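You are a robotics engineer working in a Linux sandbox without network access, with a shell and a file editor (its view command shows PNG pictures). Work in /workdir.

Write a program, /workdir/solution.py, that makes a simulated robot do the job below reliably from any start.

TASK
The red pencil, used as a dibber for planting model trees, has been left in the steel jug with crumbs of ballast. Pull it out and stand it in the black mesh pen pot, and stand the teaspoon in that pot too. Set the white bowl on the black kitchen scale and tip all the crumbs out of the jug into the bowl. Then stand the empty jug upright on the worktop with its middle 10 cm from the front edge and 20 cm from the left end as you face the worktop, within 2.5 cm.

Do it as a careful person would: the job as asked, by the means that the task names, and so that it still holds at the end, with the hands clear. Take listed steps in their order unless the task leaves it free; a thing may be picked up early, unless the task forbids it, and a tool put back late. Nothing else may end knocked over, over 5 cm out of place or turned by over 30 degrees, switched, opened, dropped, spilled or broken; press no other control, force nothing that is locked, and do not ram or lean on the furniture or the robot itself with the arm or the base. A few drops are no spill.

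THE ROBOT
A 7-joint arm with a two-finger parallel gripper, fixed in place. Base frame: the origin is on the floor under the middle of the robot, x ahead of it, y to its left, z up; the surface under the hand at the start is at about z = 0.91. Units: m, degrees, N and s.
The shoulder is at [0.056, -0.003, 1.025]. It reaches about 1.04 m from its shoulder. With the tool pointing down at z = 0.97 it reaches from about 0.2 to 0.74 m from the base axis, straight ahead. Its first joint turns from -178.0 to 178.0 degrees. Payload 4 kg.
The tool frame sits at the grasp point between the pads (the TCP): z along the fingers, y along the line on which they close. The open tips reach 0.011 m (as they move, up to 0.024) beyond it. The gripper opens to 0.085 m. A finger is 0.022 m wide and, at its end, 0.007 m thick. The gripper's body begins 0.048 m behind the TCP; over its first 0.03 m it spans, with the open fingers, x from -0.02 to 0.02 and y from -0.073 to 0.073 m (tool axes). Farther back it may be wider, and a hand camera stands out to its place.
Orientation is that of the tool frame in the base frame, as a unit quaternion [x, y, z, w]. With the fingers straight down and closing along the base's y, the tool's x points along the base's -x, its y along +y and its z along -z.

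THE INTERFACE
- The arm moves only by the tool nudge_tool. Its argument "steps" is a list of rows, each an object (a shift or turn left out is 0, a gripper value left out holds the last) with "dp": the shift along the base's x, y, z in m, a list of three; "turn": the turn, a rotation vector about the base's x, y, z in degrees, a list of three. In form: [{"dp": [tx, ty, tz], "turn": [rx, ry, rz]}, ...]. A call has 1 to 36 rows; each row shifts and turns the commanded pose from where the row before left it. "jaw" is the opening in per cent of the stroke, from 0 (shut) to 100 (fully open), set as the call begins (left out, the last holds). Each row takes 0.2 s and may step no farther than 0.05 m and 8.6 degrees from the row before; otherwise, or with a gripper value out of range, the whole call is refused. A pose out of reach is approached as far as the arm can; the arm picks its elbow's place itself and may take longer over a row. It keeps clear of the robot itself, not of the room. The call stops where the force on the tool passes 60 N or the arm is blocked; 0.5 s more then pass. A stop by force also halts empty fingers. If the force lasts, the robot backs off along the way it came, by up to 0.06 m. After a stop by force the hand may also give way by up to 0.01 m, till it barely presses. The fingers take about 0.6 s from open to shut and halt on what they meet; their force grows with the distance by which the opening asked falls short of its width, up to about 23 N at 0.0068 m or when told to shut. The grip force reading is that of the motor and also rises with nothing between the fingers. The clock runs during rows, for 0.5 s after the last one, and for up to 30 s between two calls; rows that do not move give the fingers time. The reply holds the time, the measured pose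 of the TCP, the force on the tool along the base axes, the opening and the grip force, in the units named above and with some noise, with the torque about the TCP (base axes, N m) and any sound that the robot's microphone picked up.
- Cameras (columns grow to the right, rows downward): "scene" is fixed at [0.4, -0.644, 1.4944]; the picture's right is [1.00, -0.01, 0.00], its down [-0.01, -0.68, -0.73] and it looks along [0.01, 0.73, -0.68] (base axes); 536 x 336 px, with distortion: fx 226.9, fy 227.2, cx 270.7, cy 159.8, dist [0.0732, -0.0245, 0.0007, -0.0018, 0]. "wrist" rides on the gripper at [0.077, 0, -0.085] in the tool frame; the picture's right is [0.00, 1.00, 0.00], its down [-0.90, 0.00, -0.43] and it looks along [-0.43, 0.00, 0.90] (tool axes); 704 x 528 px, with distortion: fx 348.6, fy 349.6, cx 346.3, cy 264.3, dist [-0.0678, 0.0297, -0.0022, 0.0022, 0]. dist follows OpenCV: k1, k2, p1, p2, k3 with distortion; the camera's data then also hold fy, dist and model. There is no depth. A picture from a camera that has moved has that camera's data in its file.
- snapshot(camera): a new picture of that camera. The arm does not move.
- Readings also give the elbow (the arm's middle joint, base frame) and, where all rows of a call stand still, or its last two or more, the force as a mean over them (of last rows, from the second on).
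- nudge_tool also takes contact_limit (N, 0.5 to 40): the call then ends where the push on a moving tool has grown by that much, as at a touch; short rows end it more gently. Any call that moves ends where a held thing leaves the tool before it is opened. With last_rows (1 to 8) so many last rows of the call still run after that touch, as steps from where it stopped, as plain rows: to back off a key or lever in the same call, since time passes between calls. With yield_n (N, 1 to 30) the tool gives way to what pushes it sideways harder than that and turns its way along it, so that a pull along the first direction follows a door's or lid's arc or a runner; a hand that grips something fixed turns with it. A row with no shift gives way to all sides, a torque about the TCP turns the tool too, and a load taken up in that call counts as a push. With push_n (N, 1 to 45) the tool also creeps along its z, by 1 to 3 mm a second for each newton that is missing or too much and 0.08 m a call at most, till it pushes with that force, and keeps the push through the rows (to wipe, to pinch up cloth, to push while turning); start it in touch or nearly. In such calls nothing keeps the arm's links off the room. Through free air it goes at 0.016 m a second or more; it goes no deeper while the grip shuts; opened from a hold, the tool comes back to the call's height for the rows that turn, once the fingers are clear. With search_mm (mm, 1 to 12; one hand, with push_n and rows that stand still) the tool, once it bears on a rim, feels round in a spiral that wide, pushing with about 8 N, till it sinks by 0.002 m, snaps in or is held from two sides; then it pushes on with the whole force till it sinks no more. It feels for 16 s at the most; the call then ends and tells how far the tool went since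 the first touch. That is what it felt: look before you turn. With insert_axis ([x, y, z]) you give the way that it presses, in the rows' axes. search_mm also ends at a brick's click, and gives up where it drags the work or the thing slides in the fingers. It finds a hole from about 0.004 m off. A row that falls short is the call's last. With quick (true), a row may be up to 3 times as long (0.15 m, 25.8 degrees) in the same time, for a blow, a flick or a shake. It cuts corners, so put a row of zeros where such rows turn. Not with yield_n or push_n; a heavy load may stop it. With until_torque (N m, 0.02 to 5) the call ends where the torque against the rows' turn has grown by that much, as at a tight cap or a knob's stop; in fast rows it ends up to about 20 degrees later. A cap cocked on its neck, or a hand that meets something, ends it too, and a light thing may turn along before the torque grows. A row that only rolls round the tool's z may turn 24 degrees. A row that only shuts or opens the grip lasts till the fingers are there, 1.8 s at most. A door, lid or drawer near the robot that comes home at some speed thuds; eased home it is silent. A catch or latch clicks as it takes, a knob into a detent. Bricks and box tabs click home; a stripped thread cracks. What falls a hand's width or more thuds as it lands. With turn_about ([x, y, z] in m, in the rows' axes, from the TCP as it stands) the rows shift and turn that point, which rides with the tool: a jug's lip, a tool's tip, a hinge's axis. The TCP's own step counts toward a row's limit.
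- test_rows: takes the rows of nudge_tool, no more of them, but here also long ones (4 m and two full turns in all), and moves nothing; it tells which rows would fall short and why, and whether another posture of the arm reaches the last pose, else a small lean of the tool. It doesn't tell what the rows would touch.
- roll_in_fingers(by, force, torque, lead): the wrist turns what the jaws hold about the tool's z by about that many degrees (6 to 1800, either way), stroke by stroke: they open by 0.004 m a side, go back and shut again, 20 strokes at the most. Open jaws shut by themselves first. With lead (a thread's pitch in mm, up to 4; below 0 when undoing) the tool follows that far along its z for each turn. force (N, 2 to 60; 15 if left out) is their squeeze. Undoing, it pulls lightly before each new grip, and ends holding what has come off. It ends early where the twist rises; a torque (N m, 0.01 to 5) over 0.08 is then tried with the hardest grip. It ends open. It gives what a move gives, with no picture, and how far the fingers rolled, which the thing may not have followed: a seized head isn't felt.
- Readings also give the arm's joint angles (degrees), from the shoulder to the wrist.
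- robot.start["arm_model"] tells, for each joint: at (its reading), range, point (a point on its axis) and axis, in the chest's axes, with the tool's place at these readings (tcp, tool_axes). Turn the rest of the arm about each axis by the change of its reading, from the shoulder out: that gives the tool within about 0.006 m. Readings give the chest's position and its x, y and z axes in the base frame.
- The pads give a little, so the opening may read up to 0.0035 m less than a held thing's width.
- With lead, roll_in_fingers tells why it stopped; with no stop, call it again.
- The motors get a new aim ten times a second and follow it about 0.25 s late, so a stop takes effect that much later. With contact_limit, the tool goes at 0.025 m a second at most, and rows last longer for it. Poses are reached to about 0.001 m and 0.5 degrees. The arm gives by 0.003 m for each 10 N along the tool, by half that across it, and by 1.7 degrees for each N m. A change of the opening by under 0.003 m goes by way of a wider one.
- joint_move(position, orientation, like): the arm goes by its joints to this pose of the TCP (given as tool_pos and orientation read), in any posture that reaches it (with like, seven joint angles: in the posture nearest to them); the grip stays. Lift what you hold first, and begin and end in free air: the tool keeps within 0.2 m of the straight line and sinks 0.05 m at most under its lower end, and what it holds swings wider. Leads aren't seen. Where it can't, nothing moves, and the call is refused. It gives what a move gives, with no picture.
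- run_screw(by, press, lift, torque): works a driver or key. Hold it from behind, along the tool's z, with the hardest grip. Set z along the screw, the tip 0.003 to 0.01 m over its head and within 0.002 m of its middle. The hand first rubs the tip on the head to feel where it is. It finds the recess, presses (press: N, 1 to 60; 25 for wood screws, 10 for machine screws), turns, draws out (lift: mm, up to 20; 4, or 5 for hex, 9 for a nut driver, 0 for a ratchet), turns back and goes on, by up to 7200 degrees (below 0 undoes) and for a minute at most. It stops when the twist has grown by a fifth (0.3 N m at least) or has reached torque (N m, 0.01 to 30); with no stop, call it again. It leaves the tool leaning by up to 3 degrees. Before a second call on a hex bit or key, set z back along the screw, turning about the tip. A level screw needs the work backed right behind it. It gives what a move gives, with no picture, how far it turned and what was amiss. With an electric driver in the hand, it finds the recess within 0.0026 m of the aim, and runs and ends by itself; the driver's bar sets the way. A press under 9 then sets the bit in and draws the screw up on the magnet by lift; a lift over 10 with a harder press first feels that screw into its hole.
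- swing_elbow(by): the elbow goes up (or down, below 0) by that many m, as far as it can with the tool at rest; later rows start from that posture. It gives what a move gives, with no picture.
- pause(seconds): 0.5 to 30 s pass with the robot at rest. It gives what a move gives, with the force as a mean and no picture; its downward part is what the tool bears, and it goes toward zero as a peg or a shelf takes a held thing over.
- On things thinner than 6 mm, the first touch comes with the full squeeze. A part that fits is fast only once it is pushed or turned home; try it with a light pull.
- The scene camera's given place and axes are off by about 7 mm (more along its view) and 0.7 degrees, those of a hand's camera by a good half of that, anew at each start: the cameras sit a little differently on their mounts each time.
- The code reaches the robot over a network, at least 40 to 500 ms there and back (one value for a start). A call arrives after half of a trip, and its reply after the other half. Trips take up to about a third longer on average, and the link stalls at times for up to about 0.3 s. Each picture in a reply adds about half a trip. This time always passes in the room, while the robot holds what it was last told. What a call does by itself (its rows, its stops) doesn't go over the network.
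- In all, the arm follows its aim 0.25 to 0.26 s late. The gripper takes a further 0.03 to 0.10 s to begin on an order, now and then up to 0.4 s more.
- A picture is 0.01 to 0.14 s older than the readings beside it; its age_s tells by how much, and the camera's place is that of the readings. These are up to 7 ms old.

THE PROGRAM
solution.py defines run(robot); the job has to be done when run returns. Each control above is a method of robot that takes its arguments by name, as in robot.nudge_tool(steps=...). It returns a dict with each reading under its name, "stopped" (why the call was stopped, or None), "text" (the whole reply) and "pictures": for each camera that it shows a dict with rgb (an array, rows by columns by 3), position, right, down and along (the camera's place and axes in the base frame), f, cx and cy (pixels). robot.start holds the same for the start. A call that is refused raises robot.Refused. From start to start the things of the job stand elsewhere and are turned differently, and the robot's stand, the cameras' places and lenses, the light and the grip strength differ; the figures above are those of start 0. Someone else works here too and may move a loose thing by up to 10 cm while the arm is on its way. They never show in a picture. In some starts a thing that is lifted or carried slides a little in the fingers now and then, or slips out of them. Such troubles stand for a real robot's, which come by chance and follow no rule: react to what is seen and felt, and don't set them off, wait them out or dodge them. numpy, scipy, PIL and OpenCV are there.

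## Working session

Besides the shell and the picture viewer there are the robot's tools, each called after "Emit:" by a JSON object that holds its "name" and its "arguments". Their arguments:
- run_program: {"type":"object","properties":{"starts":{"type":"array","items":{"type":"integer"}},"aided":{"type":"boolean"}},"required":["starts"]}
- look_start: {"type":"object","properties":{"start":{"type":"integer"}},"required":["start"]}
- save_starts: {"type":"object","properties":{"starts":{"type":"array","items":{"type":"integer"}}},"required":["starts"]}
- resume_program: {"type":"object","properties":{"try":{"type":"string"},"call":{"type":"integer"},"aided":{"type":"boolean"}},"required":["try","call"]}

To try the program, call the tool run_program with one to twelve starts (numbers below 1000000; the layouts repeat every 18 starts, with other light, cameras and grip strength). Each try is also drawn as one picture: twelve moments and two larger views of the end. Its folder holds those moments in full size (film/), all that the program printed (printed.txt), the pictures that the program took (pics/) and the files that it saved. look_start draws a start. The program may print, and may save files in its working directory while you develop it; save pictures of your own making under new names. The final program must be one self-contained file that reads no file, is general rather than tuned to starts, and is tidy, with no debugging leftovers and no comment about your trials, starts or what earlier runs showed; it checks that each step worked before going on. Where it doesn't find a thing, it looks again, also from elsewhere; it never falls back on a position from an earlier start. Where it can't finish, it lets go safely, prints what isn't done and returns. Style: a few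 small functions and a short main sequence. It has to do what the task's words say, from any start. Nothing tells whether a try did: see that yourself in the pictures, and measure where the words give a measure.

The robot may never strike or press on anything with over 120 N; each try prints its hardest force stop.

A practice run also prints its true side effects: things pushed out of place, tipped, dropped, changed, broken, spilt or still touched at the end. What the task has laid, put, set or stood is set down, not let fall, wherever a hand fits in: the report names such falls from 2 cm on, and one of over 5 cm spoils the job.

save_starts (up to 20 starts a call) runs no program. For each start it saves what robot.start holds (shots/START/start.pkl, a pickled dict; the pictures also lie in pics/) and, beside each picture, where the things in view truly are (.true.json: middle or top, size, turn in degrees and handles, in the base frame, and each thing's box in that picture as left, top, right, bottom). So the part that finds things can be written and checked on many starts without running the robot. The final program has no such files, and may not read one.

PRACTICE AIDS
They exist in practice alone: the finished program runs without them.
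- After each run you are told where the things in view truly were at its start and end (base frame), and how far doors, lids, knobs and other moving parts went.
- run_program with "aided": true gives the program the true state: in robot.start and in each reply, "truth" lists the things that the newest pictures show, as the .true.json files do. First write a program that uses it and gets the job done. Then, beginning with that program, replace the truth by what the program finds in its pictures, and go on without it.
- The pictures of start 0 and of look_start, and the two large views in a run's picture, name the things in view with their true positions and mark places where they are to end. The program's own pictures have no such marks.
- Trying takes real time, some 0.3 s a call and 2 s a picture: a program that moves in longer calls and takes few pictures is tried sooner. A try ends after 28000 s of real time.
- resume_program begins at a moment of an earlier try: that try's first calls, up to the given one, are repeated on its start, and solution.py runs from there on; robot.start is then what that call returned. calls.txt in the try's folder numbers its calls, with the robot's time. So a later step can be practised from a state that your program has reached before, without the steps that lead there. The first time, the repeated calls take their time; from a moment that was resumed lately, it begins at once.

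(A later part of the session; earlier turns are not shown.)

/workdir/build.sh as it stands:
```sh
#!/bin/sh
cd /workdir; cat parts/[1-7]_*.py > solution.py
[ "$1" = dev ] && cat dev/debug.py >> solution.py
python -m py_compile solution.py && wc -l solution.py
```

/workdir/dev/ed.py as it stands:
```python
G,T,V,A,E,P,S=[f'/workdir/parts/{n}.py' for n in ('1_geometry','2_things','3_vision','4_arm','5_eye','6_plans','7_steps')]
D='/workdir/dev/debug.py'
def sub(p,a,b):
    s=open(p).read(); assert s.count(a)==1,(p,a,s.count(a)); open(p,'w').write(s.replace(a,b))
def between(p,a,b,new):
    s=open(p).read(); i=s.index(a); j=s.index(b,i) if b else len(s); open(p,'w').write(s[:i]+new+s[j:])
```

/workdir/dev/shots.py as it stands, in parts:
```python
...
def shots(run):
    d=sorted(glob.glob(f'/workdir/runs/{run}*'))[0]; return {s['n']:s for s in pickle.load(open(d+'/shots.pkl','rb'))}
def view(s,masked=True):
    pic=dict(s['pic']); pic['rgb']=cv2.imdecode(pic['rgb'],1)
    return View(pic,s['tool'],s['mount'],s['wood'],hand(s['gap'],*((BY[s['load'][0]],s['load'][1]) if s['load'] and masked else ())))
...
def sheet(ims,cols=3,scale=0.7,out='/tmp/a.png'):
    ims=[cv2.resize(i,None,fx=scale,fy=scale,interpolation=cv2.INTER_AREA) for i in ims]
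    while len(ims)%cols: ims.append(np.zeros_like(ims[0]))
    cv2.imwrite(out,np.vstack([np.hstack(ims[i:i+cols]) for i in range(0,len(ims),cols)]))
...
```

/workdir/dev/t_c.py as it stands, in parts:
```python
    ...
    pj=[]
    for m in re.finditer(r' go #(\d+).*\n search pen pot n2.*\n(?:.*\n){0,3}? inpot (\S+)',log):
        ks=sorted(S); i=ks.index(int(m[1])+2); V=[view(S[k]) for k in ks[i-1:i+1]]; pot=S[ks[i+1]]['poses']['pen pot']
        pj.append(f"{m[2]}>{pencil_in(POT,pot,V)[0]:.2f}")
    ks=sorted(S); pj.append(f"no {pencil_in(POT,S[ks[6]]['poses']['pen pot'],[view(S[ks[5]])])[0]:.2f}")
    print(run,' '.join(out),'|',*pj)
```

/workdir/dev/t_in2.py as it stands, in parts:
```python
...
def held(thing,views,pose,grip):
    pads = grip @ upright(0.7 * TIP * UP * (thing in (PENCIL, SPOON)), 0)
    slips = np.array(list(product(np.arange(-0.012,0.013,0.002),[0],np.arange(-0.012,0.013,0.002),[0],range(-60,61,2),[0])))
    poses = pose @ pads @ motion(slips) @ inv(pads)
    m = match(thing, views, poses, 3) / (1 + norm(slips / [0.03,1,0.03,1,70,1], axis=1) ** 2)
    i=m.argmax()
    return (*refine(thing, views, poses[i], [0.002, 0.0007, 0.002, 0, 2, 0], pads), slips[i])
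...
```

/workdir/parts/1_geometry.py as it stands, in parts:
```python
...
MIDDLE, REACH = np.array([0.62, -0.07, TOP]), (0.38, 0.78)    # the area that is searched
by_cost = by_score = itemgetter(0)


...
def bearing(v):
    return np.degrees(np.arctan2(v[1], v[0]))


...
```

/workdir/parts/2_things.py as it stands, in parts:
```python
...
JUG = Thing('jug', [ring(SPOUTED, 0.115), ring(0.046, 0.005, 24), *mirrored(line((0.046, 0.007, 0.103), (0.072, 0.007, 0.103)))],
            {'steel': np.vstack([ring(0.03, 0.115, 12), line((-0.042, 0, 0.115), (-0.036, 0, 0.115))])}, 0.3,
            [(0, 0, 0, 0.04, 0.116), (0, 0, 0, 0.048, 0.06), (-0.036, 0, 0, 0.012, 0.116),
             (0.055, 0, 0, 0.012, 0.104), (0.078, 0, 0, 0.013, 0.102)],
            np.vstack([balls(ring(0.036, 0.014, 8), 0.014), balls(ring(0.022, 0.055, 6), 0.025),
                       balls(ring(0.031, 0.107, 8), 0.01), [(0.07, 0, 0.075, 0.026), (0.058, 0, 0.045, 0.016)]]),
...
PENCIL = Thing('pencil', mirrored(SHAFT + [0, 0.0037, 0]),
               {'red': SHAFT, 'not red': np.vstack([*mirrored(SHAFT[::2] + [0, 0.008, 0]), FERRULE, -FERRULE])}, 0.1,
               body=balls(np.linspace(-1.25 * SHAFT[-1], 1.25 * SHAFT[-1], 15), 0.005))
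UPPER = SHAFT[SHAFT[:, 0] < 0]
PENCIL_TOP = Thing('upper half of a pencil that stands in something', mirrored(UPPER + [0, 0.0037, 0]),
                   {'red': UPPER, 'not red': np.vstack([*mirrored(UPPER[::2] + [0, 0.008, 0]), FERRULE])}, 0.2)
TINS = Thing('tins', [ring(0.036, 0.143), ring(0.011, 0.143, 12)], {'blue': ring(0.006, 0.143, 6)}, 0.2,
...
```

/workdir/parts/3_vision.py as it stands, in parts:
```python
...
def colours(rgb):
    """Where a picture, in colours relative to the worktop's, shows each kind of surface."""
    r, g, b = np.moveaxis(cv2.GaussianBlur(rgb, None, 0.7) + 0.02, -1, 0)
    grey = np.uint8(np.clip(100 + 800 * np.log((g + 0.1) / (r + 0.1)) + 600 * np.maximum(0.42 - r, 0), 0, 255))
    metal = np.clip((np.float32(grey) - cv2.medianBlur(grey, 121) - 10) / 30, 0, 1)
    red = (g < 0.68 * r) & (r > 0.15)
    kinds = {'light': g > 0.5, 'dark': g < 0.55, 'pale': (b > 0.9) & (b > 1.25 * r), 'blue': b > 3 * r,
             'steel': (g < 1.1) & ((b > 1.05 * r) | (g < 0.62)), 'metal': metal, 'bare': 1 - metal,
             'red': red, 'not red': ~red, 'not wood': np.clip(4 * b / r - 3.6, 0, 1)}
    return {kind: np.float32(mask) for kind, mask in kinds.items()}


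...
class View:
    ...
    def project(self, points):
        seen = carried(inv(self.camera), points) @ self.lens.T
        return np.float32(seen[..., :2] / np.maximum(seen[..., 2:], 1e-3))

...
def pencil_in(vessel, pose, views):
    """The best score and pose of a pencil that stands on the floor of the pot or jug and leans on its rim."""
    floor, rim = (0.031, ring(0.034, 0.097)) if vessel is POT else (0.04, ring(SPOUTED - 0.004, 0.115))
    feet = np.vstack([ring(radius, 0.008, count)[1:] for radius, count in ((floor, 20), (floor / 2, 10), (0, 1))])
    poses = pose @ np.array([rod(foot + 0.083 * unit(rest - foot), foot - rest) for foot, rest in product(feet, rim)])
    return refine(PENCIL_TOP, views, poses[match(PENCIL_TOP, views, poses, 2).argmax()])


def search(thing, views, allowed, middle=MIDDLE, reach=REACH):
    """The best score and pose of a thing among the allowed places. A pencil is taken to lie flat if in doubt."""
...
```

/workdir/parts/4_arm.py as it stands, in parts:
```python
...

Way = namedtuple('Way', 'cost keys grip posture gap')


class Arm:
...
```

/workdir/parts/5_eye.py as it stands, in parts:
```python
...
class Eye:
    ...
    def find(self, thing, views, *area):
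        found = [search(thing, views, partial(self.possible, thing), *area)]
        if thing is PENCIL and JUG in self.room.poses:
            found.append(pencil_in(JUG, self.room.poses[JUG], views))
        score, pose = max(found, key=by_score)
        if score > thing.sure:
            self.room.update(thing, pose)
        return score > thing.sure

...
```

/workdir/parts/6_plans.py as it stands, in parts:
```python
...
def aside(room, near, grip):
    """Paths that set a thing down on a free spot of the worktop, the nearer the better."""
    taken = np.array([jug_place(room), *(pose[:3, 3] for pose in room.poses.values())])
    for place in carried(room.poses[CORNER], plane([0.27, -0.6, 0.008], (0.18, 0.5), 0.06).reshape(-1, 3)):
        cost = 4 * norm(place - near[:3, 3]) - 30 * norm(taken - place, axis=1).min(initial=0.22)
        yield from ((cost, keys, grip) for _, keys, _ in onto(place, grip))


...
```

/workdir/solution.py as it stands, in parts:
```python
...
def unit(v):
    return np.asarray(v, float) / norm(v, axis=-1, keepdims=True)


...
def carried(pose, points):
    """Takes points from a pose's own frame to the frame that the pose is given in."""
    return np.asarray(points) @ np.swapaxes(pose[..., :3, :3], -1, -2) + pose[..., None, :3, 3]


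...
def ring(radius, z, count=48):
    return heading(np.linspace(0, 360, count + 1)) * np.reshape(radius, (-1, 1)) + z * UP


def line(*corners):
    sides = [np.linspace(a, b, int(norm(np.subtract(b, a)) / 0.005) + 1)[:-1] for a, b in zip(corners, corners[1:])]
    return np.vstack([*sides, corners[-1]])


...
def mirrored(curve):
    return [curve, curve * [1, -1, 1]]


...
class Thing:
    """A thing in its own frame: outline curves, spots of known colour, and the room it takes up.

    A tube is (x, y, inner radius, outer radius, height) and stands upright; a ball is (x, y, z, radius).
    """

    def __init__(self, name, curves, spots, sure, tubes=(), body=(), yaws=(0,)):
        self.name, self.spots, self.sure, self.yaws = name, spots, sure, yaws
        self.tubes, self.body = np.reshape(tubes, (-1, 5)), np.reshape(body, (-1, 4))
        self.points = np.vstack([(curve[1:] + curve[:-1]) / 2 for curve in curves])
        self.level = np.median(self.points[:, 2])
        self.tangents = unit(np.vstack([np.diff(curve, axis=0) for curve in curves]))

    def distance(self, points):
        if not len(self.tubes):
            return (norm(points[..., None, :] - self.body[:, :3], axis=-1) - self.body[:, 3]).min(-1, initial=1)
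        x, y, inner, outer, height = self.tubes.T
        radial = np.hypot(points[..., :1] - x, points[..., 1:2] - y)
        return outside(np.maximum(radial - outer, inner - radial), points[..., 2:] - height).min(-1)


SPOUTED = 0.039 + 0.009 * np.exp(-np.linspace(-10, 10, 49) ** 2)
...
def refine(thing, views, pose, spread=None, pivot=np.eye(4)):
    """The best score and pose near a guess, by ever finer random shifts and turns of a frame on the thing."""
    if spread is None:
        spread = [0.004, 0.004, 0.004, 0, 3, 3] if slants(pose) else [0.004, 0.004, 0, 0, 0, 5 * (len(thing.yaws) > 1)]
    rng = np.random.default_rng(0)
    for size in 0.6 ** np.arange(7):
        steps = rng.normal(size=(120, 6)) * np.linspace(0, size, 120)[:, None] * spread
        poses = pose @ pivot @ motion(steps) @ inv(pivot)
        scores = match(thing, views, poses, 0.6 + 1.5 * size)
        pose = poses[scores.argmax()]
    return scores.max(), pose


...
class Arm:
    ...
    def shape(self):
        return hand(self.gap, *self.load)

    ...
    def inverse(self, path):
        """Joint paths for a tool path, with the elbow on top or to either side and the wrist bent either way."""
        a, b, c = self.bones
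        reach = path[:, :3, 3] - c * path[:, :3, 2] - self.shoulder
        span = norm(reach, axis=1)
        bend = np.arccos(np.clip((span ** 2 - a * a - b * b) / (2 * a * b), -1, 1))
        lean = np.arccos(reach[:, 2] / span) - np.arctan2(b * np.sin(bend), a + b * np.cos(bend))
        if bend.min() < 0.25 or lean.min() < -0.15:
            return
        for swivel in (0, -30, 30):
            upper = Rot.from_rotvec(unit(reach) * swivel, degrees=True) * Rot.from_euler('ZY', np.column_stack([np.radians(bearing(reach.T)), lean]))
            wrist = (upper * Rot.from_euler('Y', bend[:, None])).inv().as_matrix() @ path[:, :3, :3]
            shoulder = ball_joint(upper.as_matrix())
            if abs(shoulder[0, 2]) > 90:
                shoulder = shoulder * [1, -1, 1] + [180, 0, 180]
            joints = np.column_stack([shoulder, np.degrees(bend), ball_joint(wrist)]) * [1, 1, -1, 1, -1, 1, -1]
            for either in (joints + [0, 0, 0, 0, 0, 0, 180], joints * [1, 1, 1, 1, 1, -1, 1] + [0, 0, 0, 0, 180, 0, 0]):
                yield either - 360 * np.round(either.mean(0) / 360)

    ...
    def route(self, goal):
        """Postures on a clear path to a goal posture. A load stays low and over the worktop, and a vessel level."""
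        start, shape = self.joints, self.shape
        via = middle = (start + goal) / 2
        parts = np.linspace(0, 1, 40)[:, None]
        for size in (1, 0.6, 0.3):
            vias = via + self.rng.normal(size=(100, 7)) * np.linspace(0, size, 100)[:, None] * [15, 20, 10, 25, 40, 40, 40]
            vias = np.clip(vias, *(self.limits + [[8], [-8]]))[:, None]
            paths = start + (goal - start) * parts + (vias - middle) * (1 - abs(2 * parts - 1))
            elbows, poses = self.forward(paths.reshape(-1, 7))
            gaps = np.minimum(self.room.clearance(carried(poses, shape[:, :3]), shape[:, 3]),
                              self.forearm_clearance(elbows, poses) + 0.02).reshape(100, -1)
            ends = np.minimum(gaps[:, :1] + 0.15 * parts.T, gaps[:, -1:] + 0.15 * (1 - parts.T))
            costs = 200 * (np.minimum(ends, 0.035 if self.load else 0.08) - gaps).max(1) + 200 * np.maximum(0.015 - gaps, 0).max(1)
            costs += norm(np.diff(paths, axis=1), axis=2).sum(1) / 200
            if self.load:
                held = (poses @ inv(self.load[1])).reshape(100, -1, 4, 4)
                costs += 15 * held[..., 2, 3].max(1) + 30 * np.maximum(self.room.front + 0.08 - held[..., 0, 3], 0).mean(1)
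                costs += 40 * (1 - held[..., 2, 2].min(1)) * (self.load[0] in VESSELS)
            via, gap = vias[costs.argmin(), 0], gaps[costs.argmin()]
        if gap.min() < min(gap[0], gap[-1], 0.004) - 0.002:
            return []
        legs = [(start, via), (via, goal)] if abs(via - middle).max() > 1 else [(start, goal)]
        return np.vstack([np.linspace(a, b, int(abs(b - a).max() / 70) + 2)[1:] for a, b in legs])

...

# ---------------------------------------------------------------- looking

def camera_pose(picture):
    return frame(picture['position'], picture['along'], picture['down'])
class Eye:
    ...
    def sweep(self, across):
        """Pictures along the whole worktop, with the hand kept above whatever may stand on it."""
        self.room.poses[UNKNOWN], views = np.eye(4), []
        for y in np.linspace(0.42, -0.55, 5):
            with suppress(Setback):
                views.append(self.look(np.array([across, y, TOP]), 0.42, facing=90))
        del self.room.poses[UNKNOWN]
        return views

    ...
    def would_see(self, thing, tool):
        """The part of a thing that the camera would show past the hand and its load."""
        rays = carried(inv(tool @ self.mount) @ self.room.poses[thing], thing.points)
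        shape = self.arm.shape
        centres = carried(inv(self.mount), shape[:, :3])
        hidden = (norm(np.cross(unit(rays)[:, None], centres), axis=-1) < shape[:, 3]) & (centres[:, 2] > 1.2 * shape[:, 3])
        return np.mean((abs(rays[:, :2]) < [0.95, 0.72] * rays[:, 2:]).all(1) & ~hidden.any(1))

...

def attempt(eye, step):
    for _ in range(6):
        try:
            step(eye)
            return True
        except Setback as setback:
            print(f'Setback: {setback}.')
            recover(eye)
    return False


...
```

```bash
cd /workdir; for r in 0 1 3 4 16; do echo == $r; sed -n '/PREPARED/,$p' runs/040_start$r/log.txt | grep " in \|track.*pencil\|load\|stop\|touch" | sed 's/ tilt.*//' | cut -c1-120 | sed -n 2,7p; done; echo == 8; sed -n '/PREPARED/,$p' runs/040_start8/log.txt | sed 's/ tilt.*//' | cut -c1-120 | tail -22
```

```text
== 0
 in jug 0.14 [714 250 992] err[0.4 -16 -2.3] yaw -38/178 slope 61
 track #104 pencil 0.02 vis 0.13 err[0.4 -16 -2.3] yaw -38/178 slope 61
 track #107 pencil 0.05 vis 0.62 err[0.6 -15 -0.5] yaw -38/178 slope 60
 load #112 pencil 0.41 gap 7.2 grip [-78 0.0 12] -0/35 err[-2.4 20 -5.3] yaw 35/175 slope 69
 load #116 pencil 0.41 gap 6.7 grip [-78 0.0 12] -0/35 err[7.2 13 -13] yaw -121/60 slope 76
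 touch #121 0.1 [0.8 -0.6 -0.6] [-31 1.9 -8.3 114 -45 67 -78]
== 1
 in jug 0.50 [705 184 994] err[2.1 0.6 -0.7] yaw 32/-149 slope 65
 track #104 pencil 0.18 vis 1.00 err[-0.8 -0.6 1.2] yaw 30/-148 slope 67
 track #107 pencil 0.20 vis 0.98 err[-0.4 -1.1 1.1] yaw 28/-148 slope 67
 load #112 pencil 0.19 gap 7.4 grip [-65 0.0 4.0] 0/85 err[-1.6 -2.4 1.2] yaw 29/-148 slope 67
 load #117 pencil 0.18 gap 7.4 grip [-65 0.0 4.0] 0/85 err[-2.3 -1.9 1.6] yaw 41/-140 slope 76
   stop 122 nudge_tool stopped in row 9: touch F [-0.2 -0.5 0.4]
== 3
 in jug 0.54 [568 217 1000] err[-8.4 9.1 5.0] yaw -35/139 slope 72
 track #126 pencil 0.41 vis 1.00 err[-7.0 7.7 4.5] yaw -34/139 slope 70
 track #129 pencil 0.27 vis 0.99 err[-6.5 7.1 3.8] yaw -36/139 slope 70
 load #134 pencil 0.18 gap 7.1 grip [-65 0.0 4.0] 0/85 err[-5.7 9.0 4.0] yaw -37/134 slope 70
 load #138 pencil 0.19 gap 7.1 grip [-65 0.0 4.0] 0/85 err[-9.9 3.5 4.2] yaw -20/160 slope 76
   stop 143 nudge_tool stopped in row 6: touch F [-0.3 -0.4 1.0]
== 4
 in jug 0.55 [700 222 996] err[-2.5 3.2 1.0] yaw -64/116 slope 68
 track #99 pencil 0.21 vis 0.64 err[-1.6 3.4 3.1] yaw -63/117 slope 69
 track #102 pencil 0.14 vis 1.00 err[-1.4 3.4 3.5] yaw -63/117 slope 69
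 load #107 pencil 0.32 gap 7.4 grip [-68 0.0 16] 0/35 err[0.6 3.2 2.7] yaw -63/112 slope 68
 load #111 pencil 0.16 gap 7.0 grip [-68 0.0 16] 0/35 err[0.9 3.3 2.1] yaw -100/79 slope 76
   stop 116 nudge_tool stopped in row 8: touch F [0.2 -0.4 0.1]
== 16
 in jug 0.73 [663 191 1000] err[1.4 -4.4 4.3] yaw 90/-85 slope 72
 track #102 pencil 0.28 vis 0.63 err[2.1 -4.2 4.6] yaw 86/-85 slope 72
 track #105 pencil 0.29 vis 1.00 err[2.4 -3.8 5.1] yaw 84/-85 slope 71
 load #110 pencil 0.30 gap 7.3 grip [-68 0.0 16] 0/35 err[2.8 -3.8 4.0] yaw 84/-84 slope 71
 load #114 pencil 0.29 gap 7.3 grip [-68 0.0 16] 0/35 err[3.8 -1.3 4.2] yaw 160/-19 slope 76
   stop 119 nudge_tool stopped in row 4: touch F [0.2 -0.8 1.1]
== 8
 go #175 t383 n8 c-0.5 [688 243 1135] -28/41 [37 36 0.7 54 38 74 -35]
 search pencil n2 0.00  
 in jug 0.14 [794 153 997] err[-5.7 -21 2.3] yaw -44/179 slope 61
SETBACK 177 the arm finds no way there
 go #178 t390 n6 c-1.5 [439 198 1183] 0/16 [32 5.9 -1.8 77 8.9 84 -34]
 search pen pot n1 0.34 [491 196 910] err[-0.1 -0.2 0.0] yaw 0/3 slope 0
 go #182 t396 n8 c-1.0 [702 147 1153] 5/30 [15 27 -0.9 59 6.3 64 -18]
 go #186 t403 n7 c-0.1 [715 189 1157] -23/28 [26 40 1.6 34 19 86 -20]
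 search pencil n2 0.14 [683 376 959] err[-117 202 -36] yaw 76/178 slope 44
 in jug 0.02 [791 190 998] err[-9.3 16 3.4] yaw -62/178 slope 80
 go #190 t416 n6 c3.5 [650 327 1150] 3/28 [35 34 -1.2 46 16 76 68]
 jaw #191 0.022 -> 21.9
SETBACK 194 the pencil is no longer where it was
 go #196 t424 n7 c-1.5 [453 162 1182] 45/16 [20 4.8 3.8 79 -7.9 83 28]
 search pen pot n1 0.35 [491 196 910] err[-0.3 -0.5 0.0] yaw 0/3 slope 0
 go #200 t432 n6 c-1.2 [645 343 1134] 46/16 [29 47 3.2 21 -7.6 98 16]
 go #204 t438 n6 c-0.5 [599 373 1122] 2/26 [42 34 -0.3 52 18 75 46]
 search pencil n2 0.00  
 in jug 0.12 [810 168 989] err[10 -6.4 -6.5] yaw -35/178 slope 51
 go #209 t454 n4 c4.4 [753 196 1186] -13/30 [24 47 3.7 16 14 92 -96]
 jaw #210 0.022 -> 21.9
SETBACK 213 the pencil is no longer where it was
```

```bash
cd /workdir/dev; sed -n '/PREPARED/,$p' ../runs/040_start0/log.txt | sed 's/ tilt.*//' | cut -c1-120 | sed -n 18,28p; cat > t_pj2.py <<'E'
from shots import *
S=shots('040_start0'); ks=[k for k in sorted(S) if k>62]; print(ks)
ims=[]
for n in ks[:2]+ks[6:10]:
    v=view(S[n]); c=np.int32(v.project(np.array([[0.70,0.263,1.03]]))[0])
    im=np.uint8(np.clip(v.rgb*[165,126,90]*1.3,0,255))[...,::-1].copy(); m=im.copy(); m[v.colours['red']>0.5]=(0,255,0)
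    ims.append(np.vstack([cv2.getRectSubPix(i,(160,160),tuple(map(float,c))) for i in (im,m)]))
sheet(ims,6,1.5)
E
OMP_NUM_THREADS=1 python t_pj2.py
```

```text
 search pencil n6 0.04 [676 459 914] err[-38 193 -80] yaw -43/178 slope 0
 in jug 0.31 [710 267 1006] err[-3.9 1.4 12] yaw 4/178 slope 65
 go #87 t231 n10 c-1.4 [384 73 1171] -43/15 [25 -2.6 -0.6 88 14 89 -71]
 search pen pot n1 0.40 [419 38 910] err[-0.5 0.0 0.0] yaw 0/137 slope 0
 go #91 t239 n6 c-1.0 [622 254 1152] 10/30 [28 22 -1.1 67 11 63 -33]
 go #95 t245 n8 c-0.5 [601 314 1130] -23/42 [49 30 1.7 65 41 73 -49]
 search pencil n2 0.00  
 in jug 0.14 [714 250 992] err[0.4 -16 -2.3] yaw -38/178 slope 61
 go #100 t260 n4 c4.0 [689 232 1175] 92/65 [-13 54 -35 35 -37 89 -74]
 jaw #101 0.022 -> 22.0
 track #104 pencil 0.02 vis 0.13 err[0.4 -16 -2.3] yaw -38/178 slope 61
[68, 71, 75, 81, 85, 89, 93, 97, 104, 107, 112, 116, 118, 123, 130, 134]
```

View /tmp/a.png

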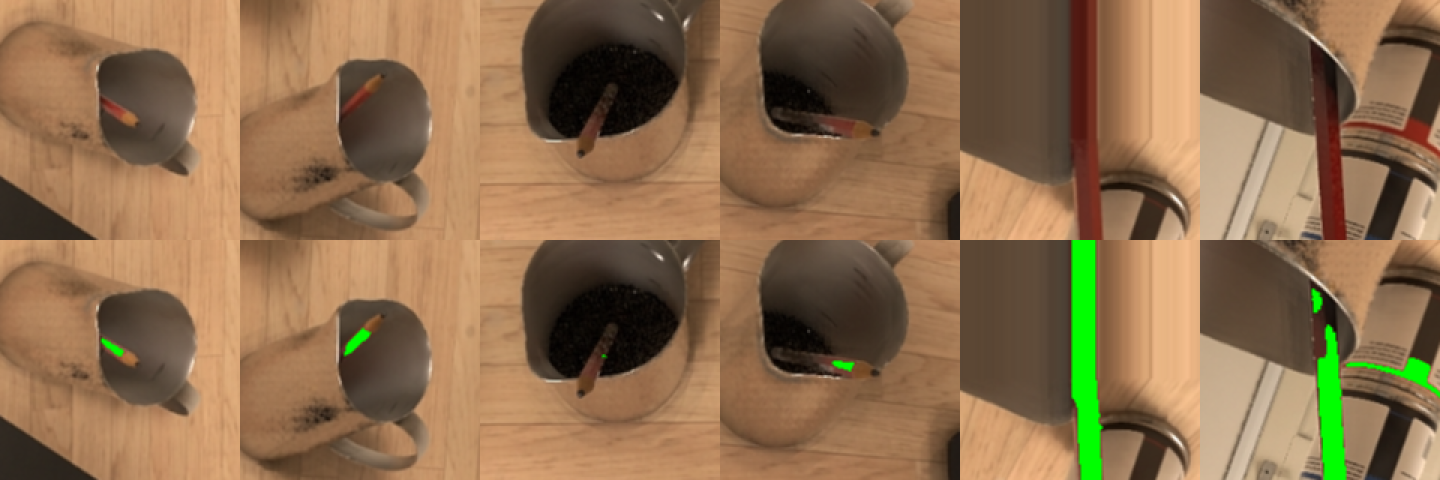

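```bash
cd /workdir/dev; cat > t_pj3.py <<'E'
from shots import *
import re,shots as M
def data(run):
    S=shots(run); log=open(glob.glob(f'/workdir/runs/{run}')[0]+'/log.txt').read(); log=log[log.find('PREPARED')+1:]
    m=re.search(r' go #(\d+).*\n go #(\d+).*\n(?: .*\n){0,3}? search pencil n2',log); ks=[int(m[1])+2,int(m[2])+2]
    t=[S[k]['truth'].get('pencil') for k in ks if S[k]['truth'].get('pencil')]
    return [view(S[k]) for k in ks],S[ks[1]]['poses']['jug'],(t[0]['centre'] if t else None),(t[0]['yaw'] if t else 0)
def soft(v,a,b):
    r,g,_=np.moveaxis(cv2.GaussianBlur(v.rgb,None,0.7)+0.02,-1,0); v.colours['reddish']=np.float32(np.clip((a-g/r)/(a-b),0,1))
for run in '040_start0 040_start8 040_start1 040_start3 040_start4 040_start16 038_start64 039_start82 039_start118 036_start45 036_start48 037_start42 037_start53 038_start54 038_start55 038_start57'.split():
    V,jug,c,yaw=data(run); c=c or [0.634,0.271,0.986]; out=[]
    for ab in ((0.69,0.67),(0.95,0.7),(1.0,0.8),(1.05,0.85)):
        for v in V: soft(v,*ab)
        M.PENCIL_TOP.spots={'reddish':UPPER,'not red':M.PENCIL_TOP.spots['not red']}
        s,p=pencil_in(JUG,jug,V); e=np.cross(p[:3,0],p[:3,3]-c)
        out.append(f'{s:.2f} e{norm(e)*1e3:3.0f} dy{(bearing(p[:3,0])-yaw+90)%180-90:4.0f}')
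    print(f'{run:14s}',' | '.join(out),f' free {search(PENCIL,V,lambda p:np.ones(len(p),bool))[0]:.2f}')
E
OMP_NUM_THREADS=1 python t_pj3.py
```

```text
040_start0     0.17 e 14 dy -30 | 0.26 e  3 dy  -6 | 0.37 e  3 dy   2 | 0.41 e  3 dy   3  free 0.00
040_start8     0.13 e 23 dy -45 | 0.21 e 22 dy -43 | 0.27 e 21 dy -39 | 0.31 e 21 dy -40  free 0.00
040_start1     0.50 e  2 dy   1 | 0.51 e  2 dy   4 | 0.49 e  3 dy   5 | 0.50 e  3 dy   6  free 0.08
040_start3     0.54 e 10 dy   5 | 0.70 e  5 dy   3 | 0.71 e  6 dy   4 | 0.71 e  6 dy   4  free 0.26
040_start4     0.54 e  3 dy  -0 | 0.56 e  2 dy  -2 | 0.59 e  3 dy  -3 | 0.59 e  3 dy  -3  free 0.21
040_start16    0.73 e  3 dy  -5 | 0.73 e  3 dy  -5 | 0.66 e  3 dy  16 | 0.66 e  3 dy  17  free 0.46
038_start64    0.37 e  3 dy -73 | 0.49 e  3 dy -73 | 0.54 e  4 dy -71 | 0.53 e  4 dy -75  free 0.04
039_start82    0.63 e  2 dy  -1 | 0.61 e  3 dy  -1 | 0.59 e  3 dy  -2 | 0.59 e  3 dy  -2  free 0.24
039_start118   0.65 e  3 dy  -0 | 0.70 e  3 dy  -0 | 0.71 e  3 dy  -0 | 0.71 e  2 dy  -1  free 0.28
036_start45    0.29 e  4 dy   9 | 0.32 e  6 dy   8 | 0.36 e  6 dy   7 | 0.39 e  5 dy   7  free 0.77
036_start48    0.18 e 64 dy -52 | 0.20 e 64 dy -50 | 0.23 e 68 dy -53 | 0.25 e 68 dy -53  free 0.77
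037_start42    0.26 e  2 dy  -2 | 0.30 e  2 dy  -1 | 0.33 e  2 dy  -2 | 0.32 e  2 dy  -9  free 0.76
037_start53    0.34 e  2 dy  13 | 0.36 e  3 dy  10 | 0.38 e  3 dy   9 | 0.42 e  3 dy  12  free 0.75
038_start54    0.05 e 67 dy  62 | 0.05 e 89 dy -51 | 0.08 e 89 dy -52 | 0.10 e 91 dy -50  free 0.27
038_start55    0.02 e141 dy  13 | 0.02 e141 dy  19 | 0.04 e 99 dy  59 | 0.09 e 97 dy  58  free 0.18
038_start57    0.04 e101 dy  23 | 0.04 e101 dy  23 | 0.04 e 62 dy  41 | 0.10 e 62 dy  50  free 0.20
```

```bash
cd /workdir/dev; cat > e6.py <<'EOF'
from ed import *
sub(T,"{'red': UPPER, 'not red'","{'reddish': UPPER, 'not red'")
sub(V,"'red': red, 'not red': ~red, 'not wood': np.clip(4 * b / r - 3.6, 0, 1)}","'red': red, 'not red': ~red, 'reddish': np.clip(5 - 5 * g / r, 0, 1),\n             'not wood': np.clip(4 * b / r - 3.6, 0, 1)}")
sub(E,'''        found = [search(thing, views, partial(self.possible, thing), *area)]
        if thing is PENCIL and JUG in self.room.poses:
            found.append(pencil_in(JUG, self.room.poses[JUG], views))
        score, pose = max(found, key=by_score)
''','''        score, pose = search(thing, views, partial(self.possible, thing), *area)
        if thing is PENCIL and JUG in self.room.poses:
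            in_jug = pencil_in(JUG, self.room.poses[JUG], views)
            score, pose = in_jug if in_jug[0] > max(score, PENCIL_TOP.sure) else (score, pose)
''')
sub(G,"by_cost = by_score = itemgetter(0)\n","")
sub(A,"Way = namedtuple('Way', 'cost keys grip posture gap')\n","Way = namedtuple('Way', 'cost keys grip posture gap')\nby_cost = itemgetter(0)\n")
sub(P,'''    """Paths that set a thing down on a free spot of the worktop, the nearer the better."""''','''    """Paths that set a thing down on a free spot of the worktop that is near by and in easy reach."""''')
sub(P,'''.min(initial=0.22)
''','''.min(initial=0.22)
        cost += 20 * max(norm(place[:2]) - 0.72, 0)
''')
EOF
python e6.py; cd ..; grep -B6 -A8 SETBACK runs/038_start59/log.txt | cut -c1-120; grep -B6 -A8 "SETBACK.*pencil" runs/040_start3/log.txt | sed 's/ tilt.*//' | cut -c1-120;  grep -B8 -A12 "SETBACK.*pencil" runs/038_start61/log.txt | cut -c1-120
```

```text
 go #30 t86 n6 c-1.1 [626 259 1080] 46/16 [20 33 -1.8 56 -5.5 76 24]
 go #34 t92 n8 c-0.3 [560 306 1054] -9/35 [46 23 0.9 86 35 54 -12]
 search pencil n2 0.20 [664 293 914] 
 go #38 t103 n6 c2.5 [612 230 1059] 51/35 [11 21 -1.8 88 -29 46 54]
 jaw #39 0.022 -> 22.0
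 track #42 pencil 0.56 vis 1.00 
SETBACK 45 the pencil is no longer where it was
 go #47 t115 n9 c-1.5 [385 89 1173] 46/16 [7.1 -6.2 1.0 91 -9.9 83 39]
 search pen pot n1 0.35 [421 126 910] 
 go #50 t120 n13 c-1.2 [626 259 1080] 46/16 [21 34 -0.9 56 -6.0 76 24]
 go #54 t128 n8 c-0.3 [560 307 1054] -9/35 [45 24 -1.2 86 36 54 -13]
 search pencil n2 0.19 [739 328 914] 
 go #58 t139 n6 c3.3 [690 272 1060] 49/25 [17 38 -2.0 55 -12 66 34]
 jaw #59 0.022 -> 22.0
 track #62 pencil 0.65 vis 1.00 
 go #33 t98 n6 c-0.3 [514 351 1047] -4/37 [53 23 0.0 90 39 53 -22]
 search pencil n2 0.18 [614 346 914] err[-3.2 -3.3 0.0] yaw -130/-131 slope 0
 in jug 0.05 [582 165 999] err[-35 -184 85] yaw 21/-131 slope 80
 go #37 t109 n6 c3.3 [571 295 1060] 51/15 [26 29 -1.7 67 -5.4 70 24]
 jaw #38 0.022 -> 22.1
 track #41 pencil 0.51 vis 1.00 err[-1.7 -4.1 0.0] yaw -130/-131 slope 0
SETBACK 44 the pencil is no longer where it was
 go #47 t124 n8 c-1.2 [583 312 1073] 45/16 [28 30 -0.4 62 -4.5 72 18]
 go #51 t132 n6 c-0.3 [516 350 1048] -4/37 [52 23 -0.9 89 39 53 -22]
 search pencil n2 0.21 [691 350 914] err[-2.8 -2.5 0.0] yaw -130/-129 slope 0
 in jug 0.06 [603 152 999] err[-91 -200 85] yaw 25/-129 slope 72
 go #55 t145 n6 c3.2 [654 305 1010] 52/5 [25 52 -2.7 33 0.0 91 24]
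 jaw #56 0.022 -> 22.1
 track #59 pencil 0.59 vis 1.00 err[-5.5 -5.9 0.0] yaw -130/-129 slope 0
 track #62 pencil 0.49 vis 0.92 err[-4.8 -5.3 0.0] yaw -130/-129 slope 0
   stop 48 nudge_tool stopped in row 9: touch F [-0.8 -0.9 1.0]
 touch #48 0.1 [-0.8 -0.9 1.0] [14 33 -7.2 95 -32 26 57]
 jaw #50 0 -> 6.7
 load #53 pencil 0.36 gap 6.7 grip [68 -0.0 22] 180/35 
 go #57 t147 n135 c3.4 [401 201 1194] -40/41 [57 9.2 -4.6 83 41 96 80]
 load #59 pencil 0.31 gap 6.7 grip [68 -0.0 22] 180/35 
  held #61 pencil gap 6.7 
 track #61 pen pot 0.18 vis 0.64 
SETBACK 62 the pencil slipped out of the fingers
   stop 63 nudge_tool stopped in row 1: the held thing left the tool F [0.4 0.4 0.1]
SETBACK 63 stopped in row 1: the held thing left the tool; the commanded pose is now the measured one
 go #65 t159 n9 c-1.5 [407 134 1174] 45/16 [14 -2.1 0.0 87 -8.0 82 31]
 search pen pot n1 0.34 [443 165 910] 
 go #69 t164 n9 c-1.6 [420 118 1106] 47/15 [13 -0.5 2.0 98 -9.5 70 37]
 search pencil n1 0.61 [423 210 914] 
 go #73 t170 n9 c-1.5 [384 177 1080] 45/16 [22 -2.2 -1.9 104 -6.3 63 24]
 go #77 t181 n6 c-0.2 [318 213 1053] 2/37 [68 -8.4 -2.8 125 -138 -56 36]
 search pencil n2 0.54 [434 184 990] 
 go #83 t198 n6 c2.2 [433 203 1179] 96/19 [16 12 2.0 72 -19 94 -101]
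 jaw #84 0.022 -> 22.0
 track #87 pencil 0.53 vis 1.00 
```

```bash
cd /workdir; printf '\n\n' >> parts/5_eye.py; ./build.sh; python -m pyflakes solution.py 2>&1 | head; awk 'length>122{print FILENAME": "FNR": "length": "$0}' parts/*.py; python - <<'E'
import ast,re
s=open('solution.py').read(); t=ast.parse(s)
names=[n.name for n in ast.walk(t) if isinstance(n,(ast.FunctionDef,ast.ClassDef))]+[x.id for n in t.body if isinstance(n,ast.Assign) for tg in n.targets for x in ast.walk(tg) if isinstance(x,ast.Name)]+[a.asname or a.name for n in t.body if isinstance(n,(ast.Import,ast.ImportFrom)) for a in n.names]
print([n for n in names if len(re.findall(r'\b'+n+r'\b',s))<2])
print(re.findall(r'.{30}\n{4,}',s), re.findall(r'[^\n]\n\n?(?:def|class|# --).{20}',s))
E
```

```text
1114 solution.py
python3.13: No module named pyflakes
parts/2_things.py: 25: 129: JUG = Thing('jug', [ring(SPOUTED, 0.115), ring(0.046, 0.005, 24), *mirrored(line((0.046, 0.007, 0.103), (0.072, 0.007, 0.103)))],
parts/2_things.py: 69: 127:             {'red': ring(0.035, 0.066, 12)}, 0.15, [(x, 0, 0, 0.056, 0.068) for x in (-0.04, 0, 0.04)], yaws=range(0, 180, 10))
parts/3_vision.py: 40: 123:                 cv2.circle(self.clear, np.int32(seen[:2] / seen[2]), int(picture['f'] * (radius + 0.004) / seen[2]), 0, -1)
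parts/4_arm.py: 62: 149:             upper = Rot.from_rotvec(unit(reach) * swivel, degrees=True) * Rot.from_euler('ZY', np.column_stack([np.radians(bearing(reach.T)), lean]))
parts/4_arm.py: 114: 123:             vias = via + self.rng.normal(size=(100, 7)) * np.linspace(0, size, 100)[:, None] * [15, 20, 10, 25, 40, 40, 40]
parts/4_arm.py: 121: 131:             costs = 200 * (np.minimum(ends, 0.035 if self.load else 0.08) - gaps).max(1) + 200 * np.maximum(0.015 - gaps, 0).max(1)
parts/4_arm.py: 125: 123:                 costs += 15 * held[..., 2, 3].max(1) + 30 * np.maximum(self.room.front + 0.08 - held[..., 0, 3], 0).mean(1)
parts/5_eye.py: 116: 124:         hidden = (norm(np.cross(unit(rays)[:, None], centres), axis=-1) < shape[:, 3]) & (centres[:, 2] > 1.2 * shape[:, 3])
['run']
[] ['g\n\ndef camera_pose(picture', 'r\n\ndef pinches(thing, pose', 's\n\ndef best_takes(arm, thi']
```

```bash
cd /workdir/dev; cat > e7.py <<'EOF'
from ed import *
sub(T,"""JUG = Thing('jug', [ring(SPOUTED, 0.115), ring(0.046, 0.005, 24), *mirrored(line((0.046, 0.007, 0.103), (0.072, 0.007, 0.103)))],
""","""HANDLE = line((0.046, 0.007, 0.103), (0.072, 0.007, 0.103))
JUG = Thing('jug', [ring(SPOUTED, 0.115), ring(0.046, 0.005, 24), *mirrored(HANDLE)],
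""")
sub(T,"""            {'red': ring(0.035, 0.066, 12)}, 0.15, [(x, 0, 0, 0.056, 0.068) for x in (-0.04, 0, 0.04)], yaws=range(0, 180, 10))
""","""            {'red': ring(0.035, 0.066, 12)}, 0.15, [(x, 0, 0, 0.056, 0.068) for x in (-0.04, 0, 0.04)],
            yaws=range(0, 180, 10))
""")
sub(T,"""    A tube is (x, y, inner radius, outer radius, height) and stands upright; a ball is (x, y, z, radius).
""","""    Sure is the least score at which it counts as found. A tube is (x, y, inner radius, outer radius, height)
    and stands upright; the body is made of balls (x, y, z, radius).
""")
sub(V,"""                cv2.circle(self.clear, np.int32(seen[:2] / seen[2]), int(picture['f'] * (radius + 0.004) / seen[2]), 0, -1)
""","""                size = int(picture['f'] * (radius + 0.004) / seen[2])
                cv2.circle(self.clear, np.int32(seen[:2] / seen[2]), size, 0, -1)
""")
sub(A,"""        for swivel in (0, -30, 30):
            upper = Rot.from_rotvec(unit(reach) * swivel, degrees=True) * Rot.from_euler('ZY', np.column_stack([np.radians(bearing(reach.T)), lean]))
""","""        on_top = Rot.from_euler('ZY', np.column_stack([np.radians(bearing(reach.T)), lean]))
        for swivel in (0, -30, 30):
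            upper = Rot.from_rotvec(unit(reach) * swivel, degrees=True) * on_top
""")
sub(A,"""        parts = np.linspace(0, 1, 40)[:, None]
""","""        parts, spread = np.linspace(0, 1, 40)[:, None], [15, 20, 10, 25, 40, 40, 40]
""")
sub(A,"[:, None] * [15, 20, 10, 25, 40, 40, 40]\n","[:, None] * spread\n")
sub(A,"""            ends = np.minimum(gaps[:, :1] + 0.15 * parts.T, gaps[:, -1:] + 0.15 * (1 - parts.T))
            costs = 200 * (np.minimum(ends, 0.035 if self.load else 0.08) - gaps).max(1) + 200 * np.maximum(0.015 - gaps, 0).max(1)
""","""            ends = np.minimum(gaps[:, :1] + 0.15 * parts.T, gaps[:, -1:] + 0.15 * (1 - parts.T))
            wanted = np.minimum(ends, 0.035 if self.load else 0.08)
            costs = 200 * (wanted - gaps).max(1) + 200 * np.maximum(0.015 - gaps, 0).max(1)
""")
sub(A,"""                costs += 15 * held[..., 2, 3].max(1) + 30 * np.maximum(self.room.front + 0.08 - held[..., 0, 3], 0).mean(1)
""","""                overhang = np.maximum(self.room.front + 0.08 - held[..., 0, 3], 0)
                costs += 15 * held[..., 2, 3].max(1) + 30 * overhang.mean(1)
""")
sub(E,"""        shape = self.arm.shape
        centres = carried(inv(self.mount), shape[:, :3])
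        hidden = (norm(np.cross(unit(rays)[:, None], centres), axis=-1) < shape[:, 3]) & (centres[:, 2] > 1.2 * shape[:, 3])
""","""        centres, radii = carried(inv(self.mount), self.arm.shape[:, :3]), self.arm.shape[:, 3]
        hidden = (norm(np.cross(unit(rays)[:, None], centres), axis=-1) < radii) & (centres[:, 2] > 1.2 * radii)
""")
sub(S,"        with suppress(Setback):\n            if arm.safe","        with suppress(Setback, arm.robot.Refused):\n            if arm.safe")
sub(S,"        except Setback as setback:","        except (Setback, eye.arm.robot.Refused) as setback:")
sub(S,"def attempt(eye, step):\n",'def attempt(eye, step):\n    """Runs a step, anew after each setback, and tells whether it worked."""\n')
for p in (E,P,S):
    s=open(p).read().replace('-- looking\n\n','-- looking\n\n'); open(p,'w').write(s)
EOF
python e7.py; cd ..; ./build.sh; awk 'length>122' solution.py; grep -n -i "start [0-9]\|trial\|earlier run\|debug\|open(\|truth" solution.py; grep -n "^# ---" solution.py; sed -n '/^def run/,$p' solution.py; cp solution.py dev/final_a.py
```

```text
1121 solution.py
30:# ---------------------------------------------------------------- geometry
137:# ---------------------------------------------------------------- the things
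256:# ---------------------------------------------------------------- seeing
466:# ---------------------------------------------------------------- moving
651:# ---------------------------------------------------------------- looking
796:# ---------------------------------------------------------------- ways to take, put and pour
911:# ---------------------------------------------------------------- the steps
def run(robot):
    eye = Eye(Arm(robot, Room(robot.start['pictures']['scene']['position'])))
    for done, (_, step) in enumerate(STEPS):
        if not attempt(eye, step):
            print('Not done:', '; '.join(name for name, _ in STEPS[done:]))
            return
    print('All done.')
```

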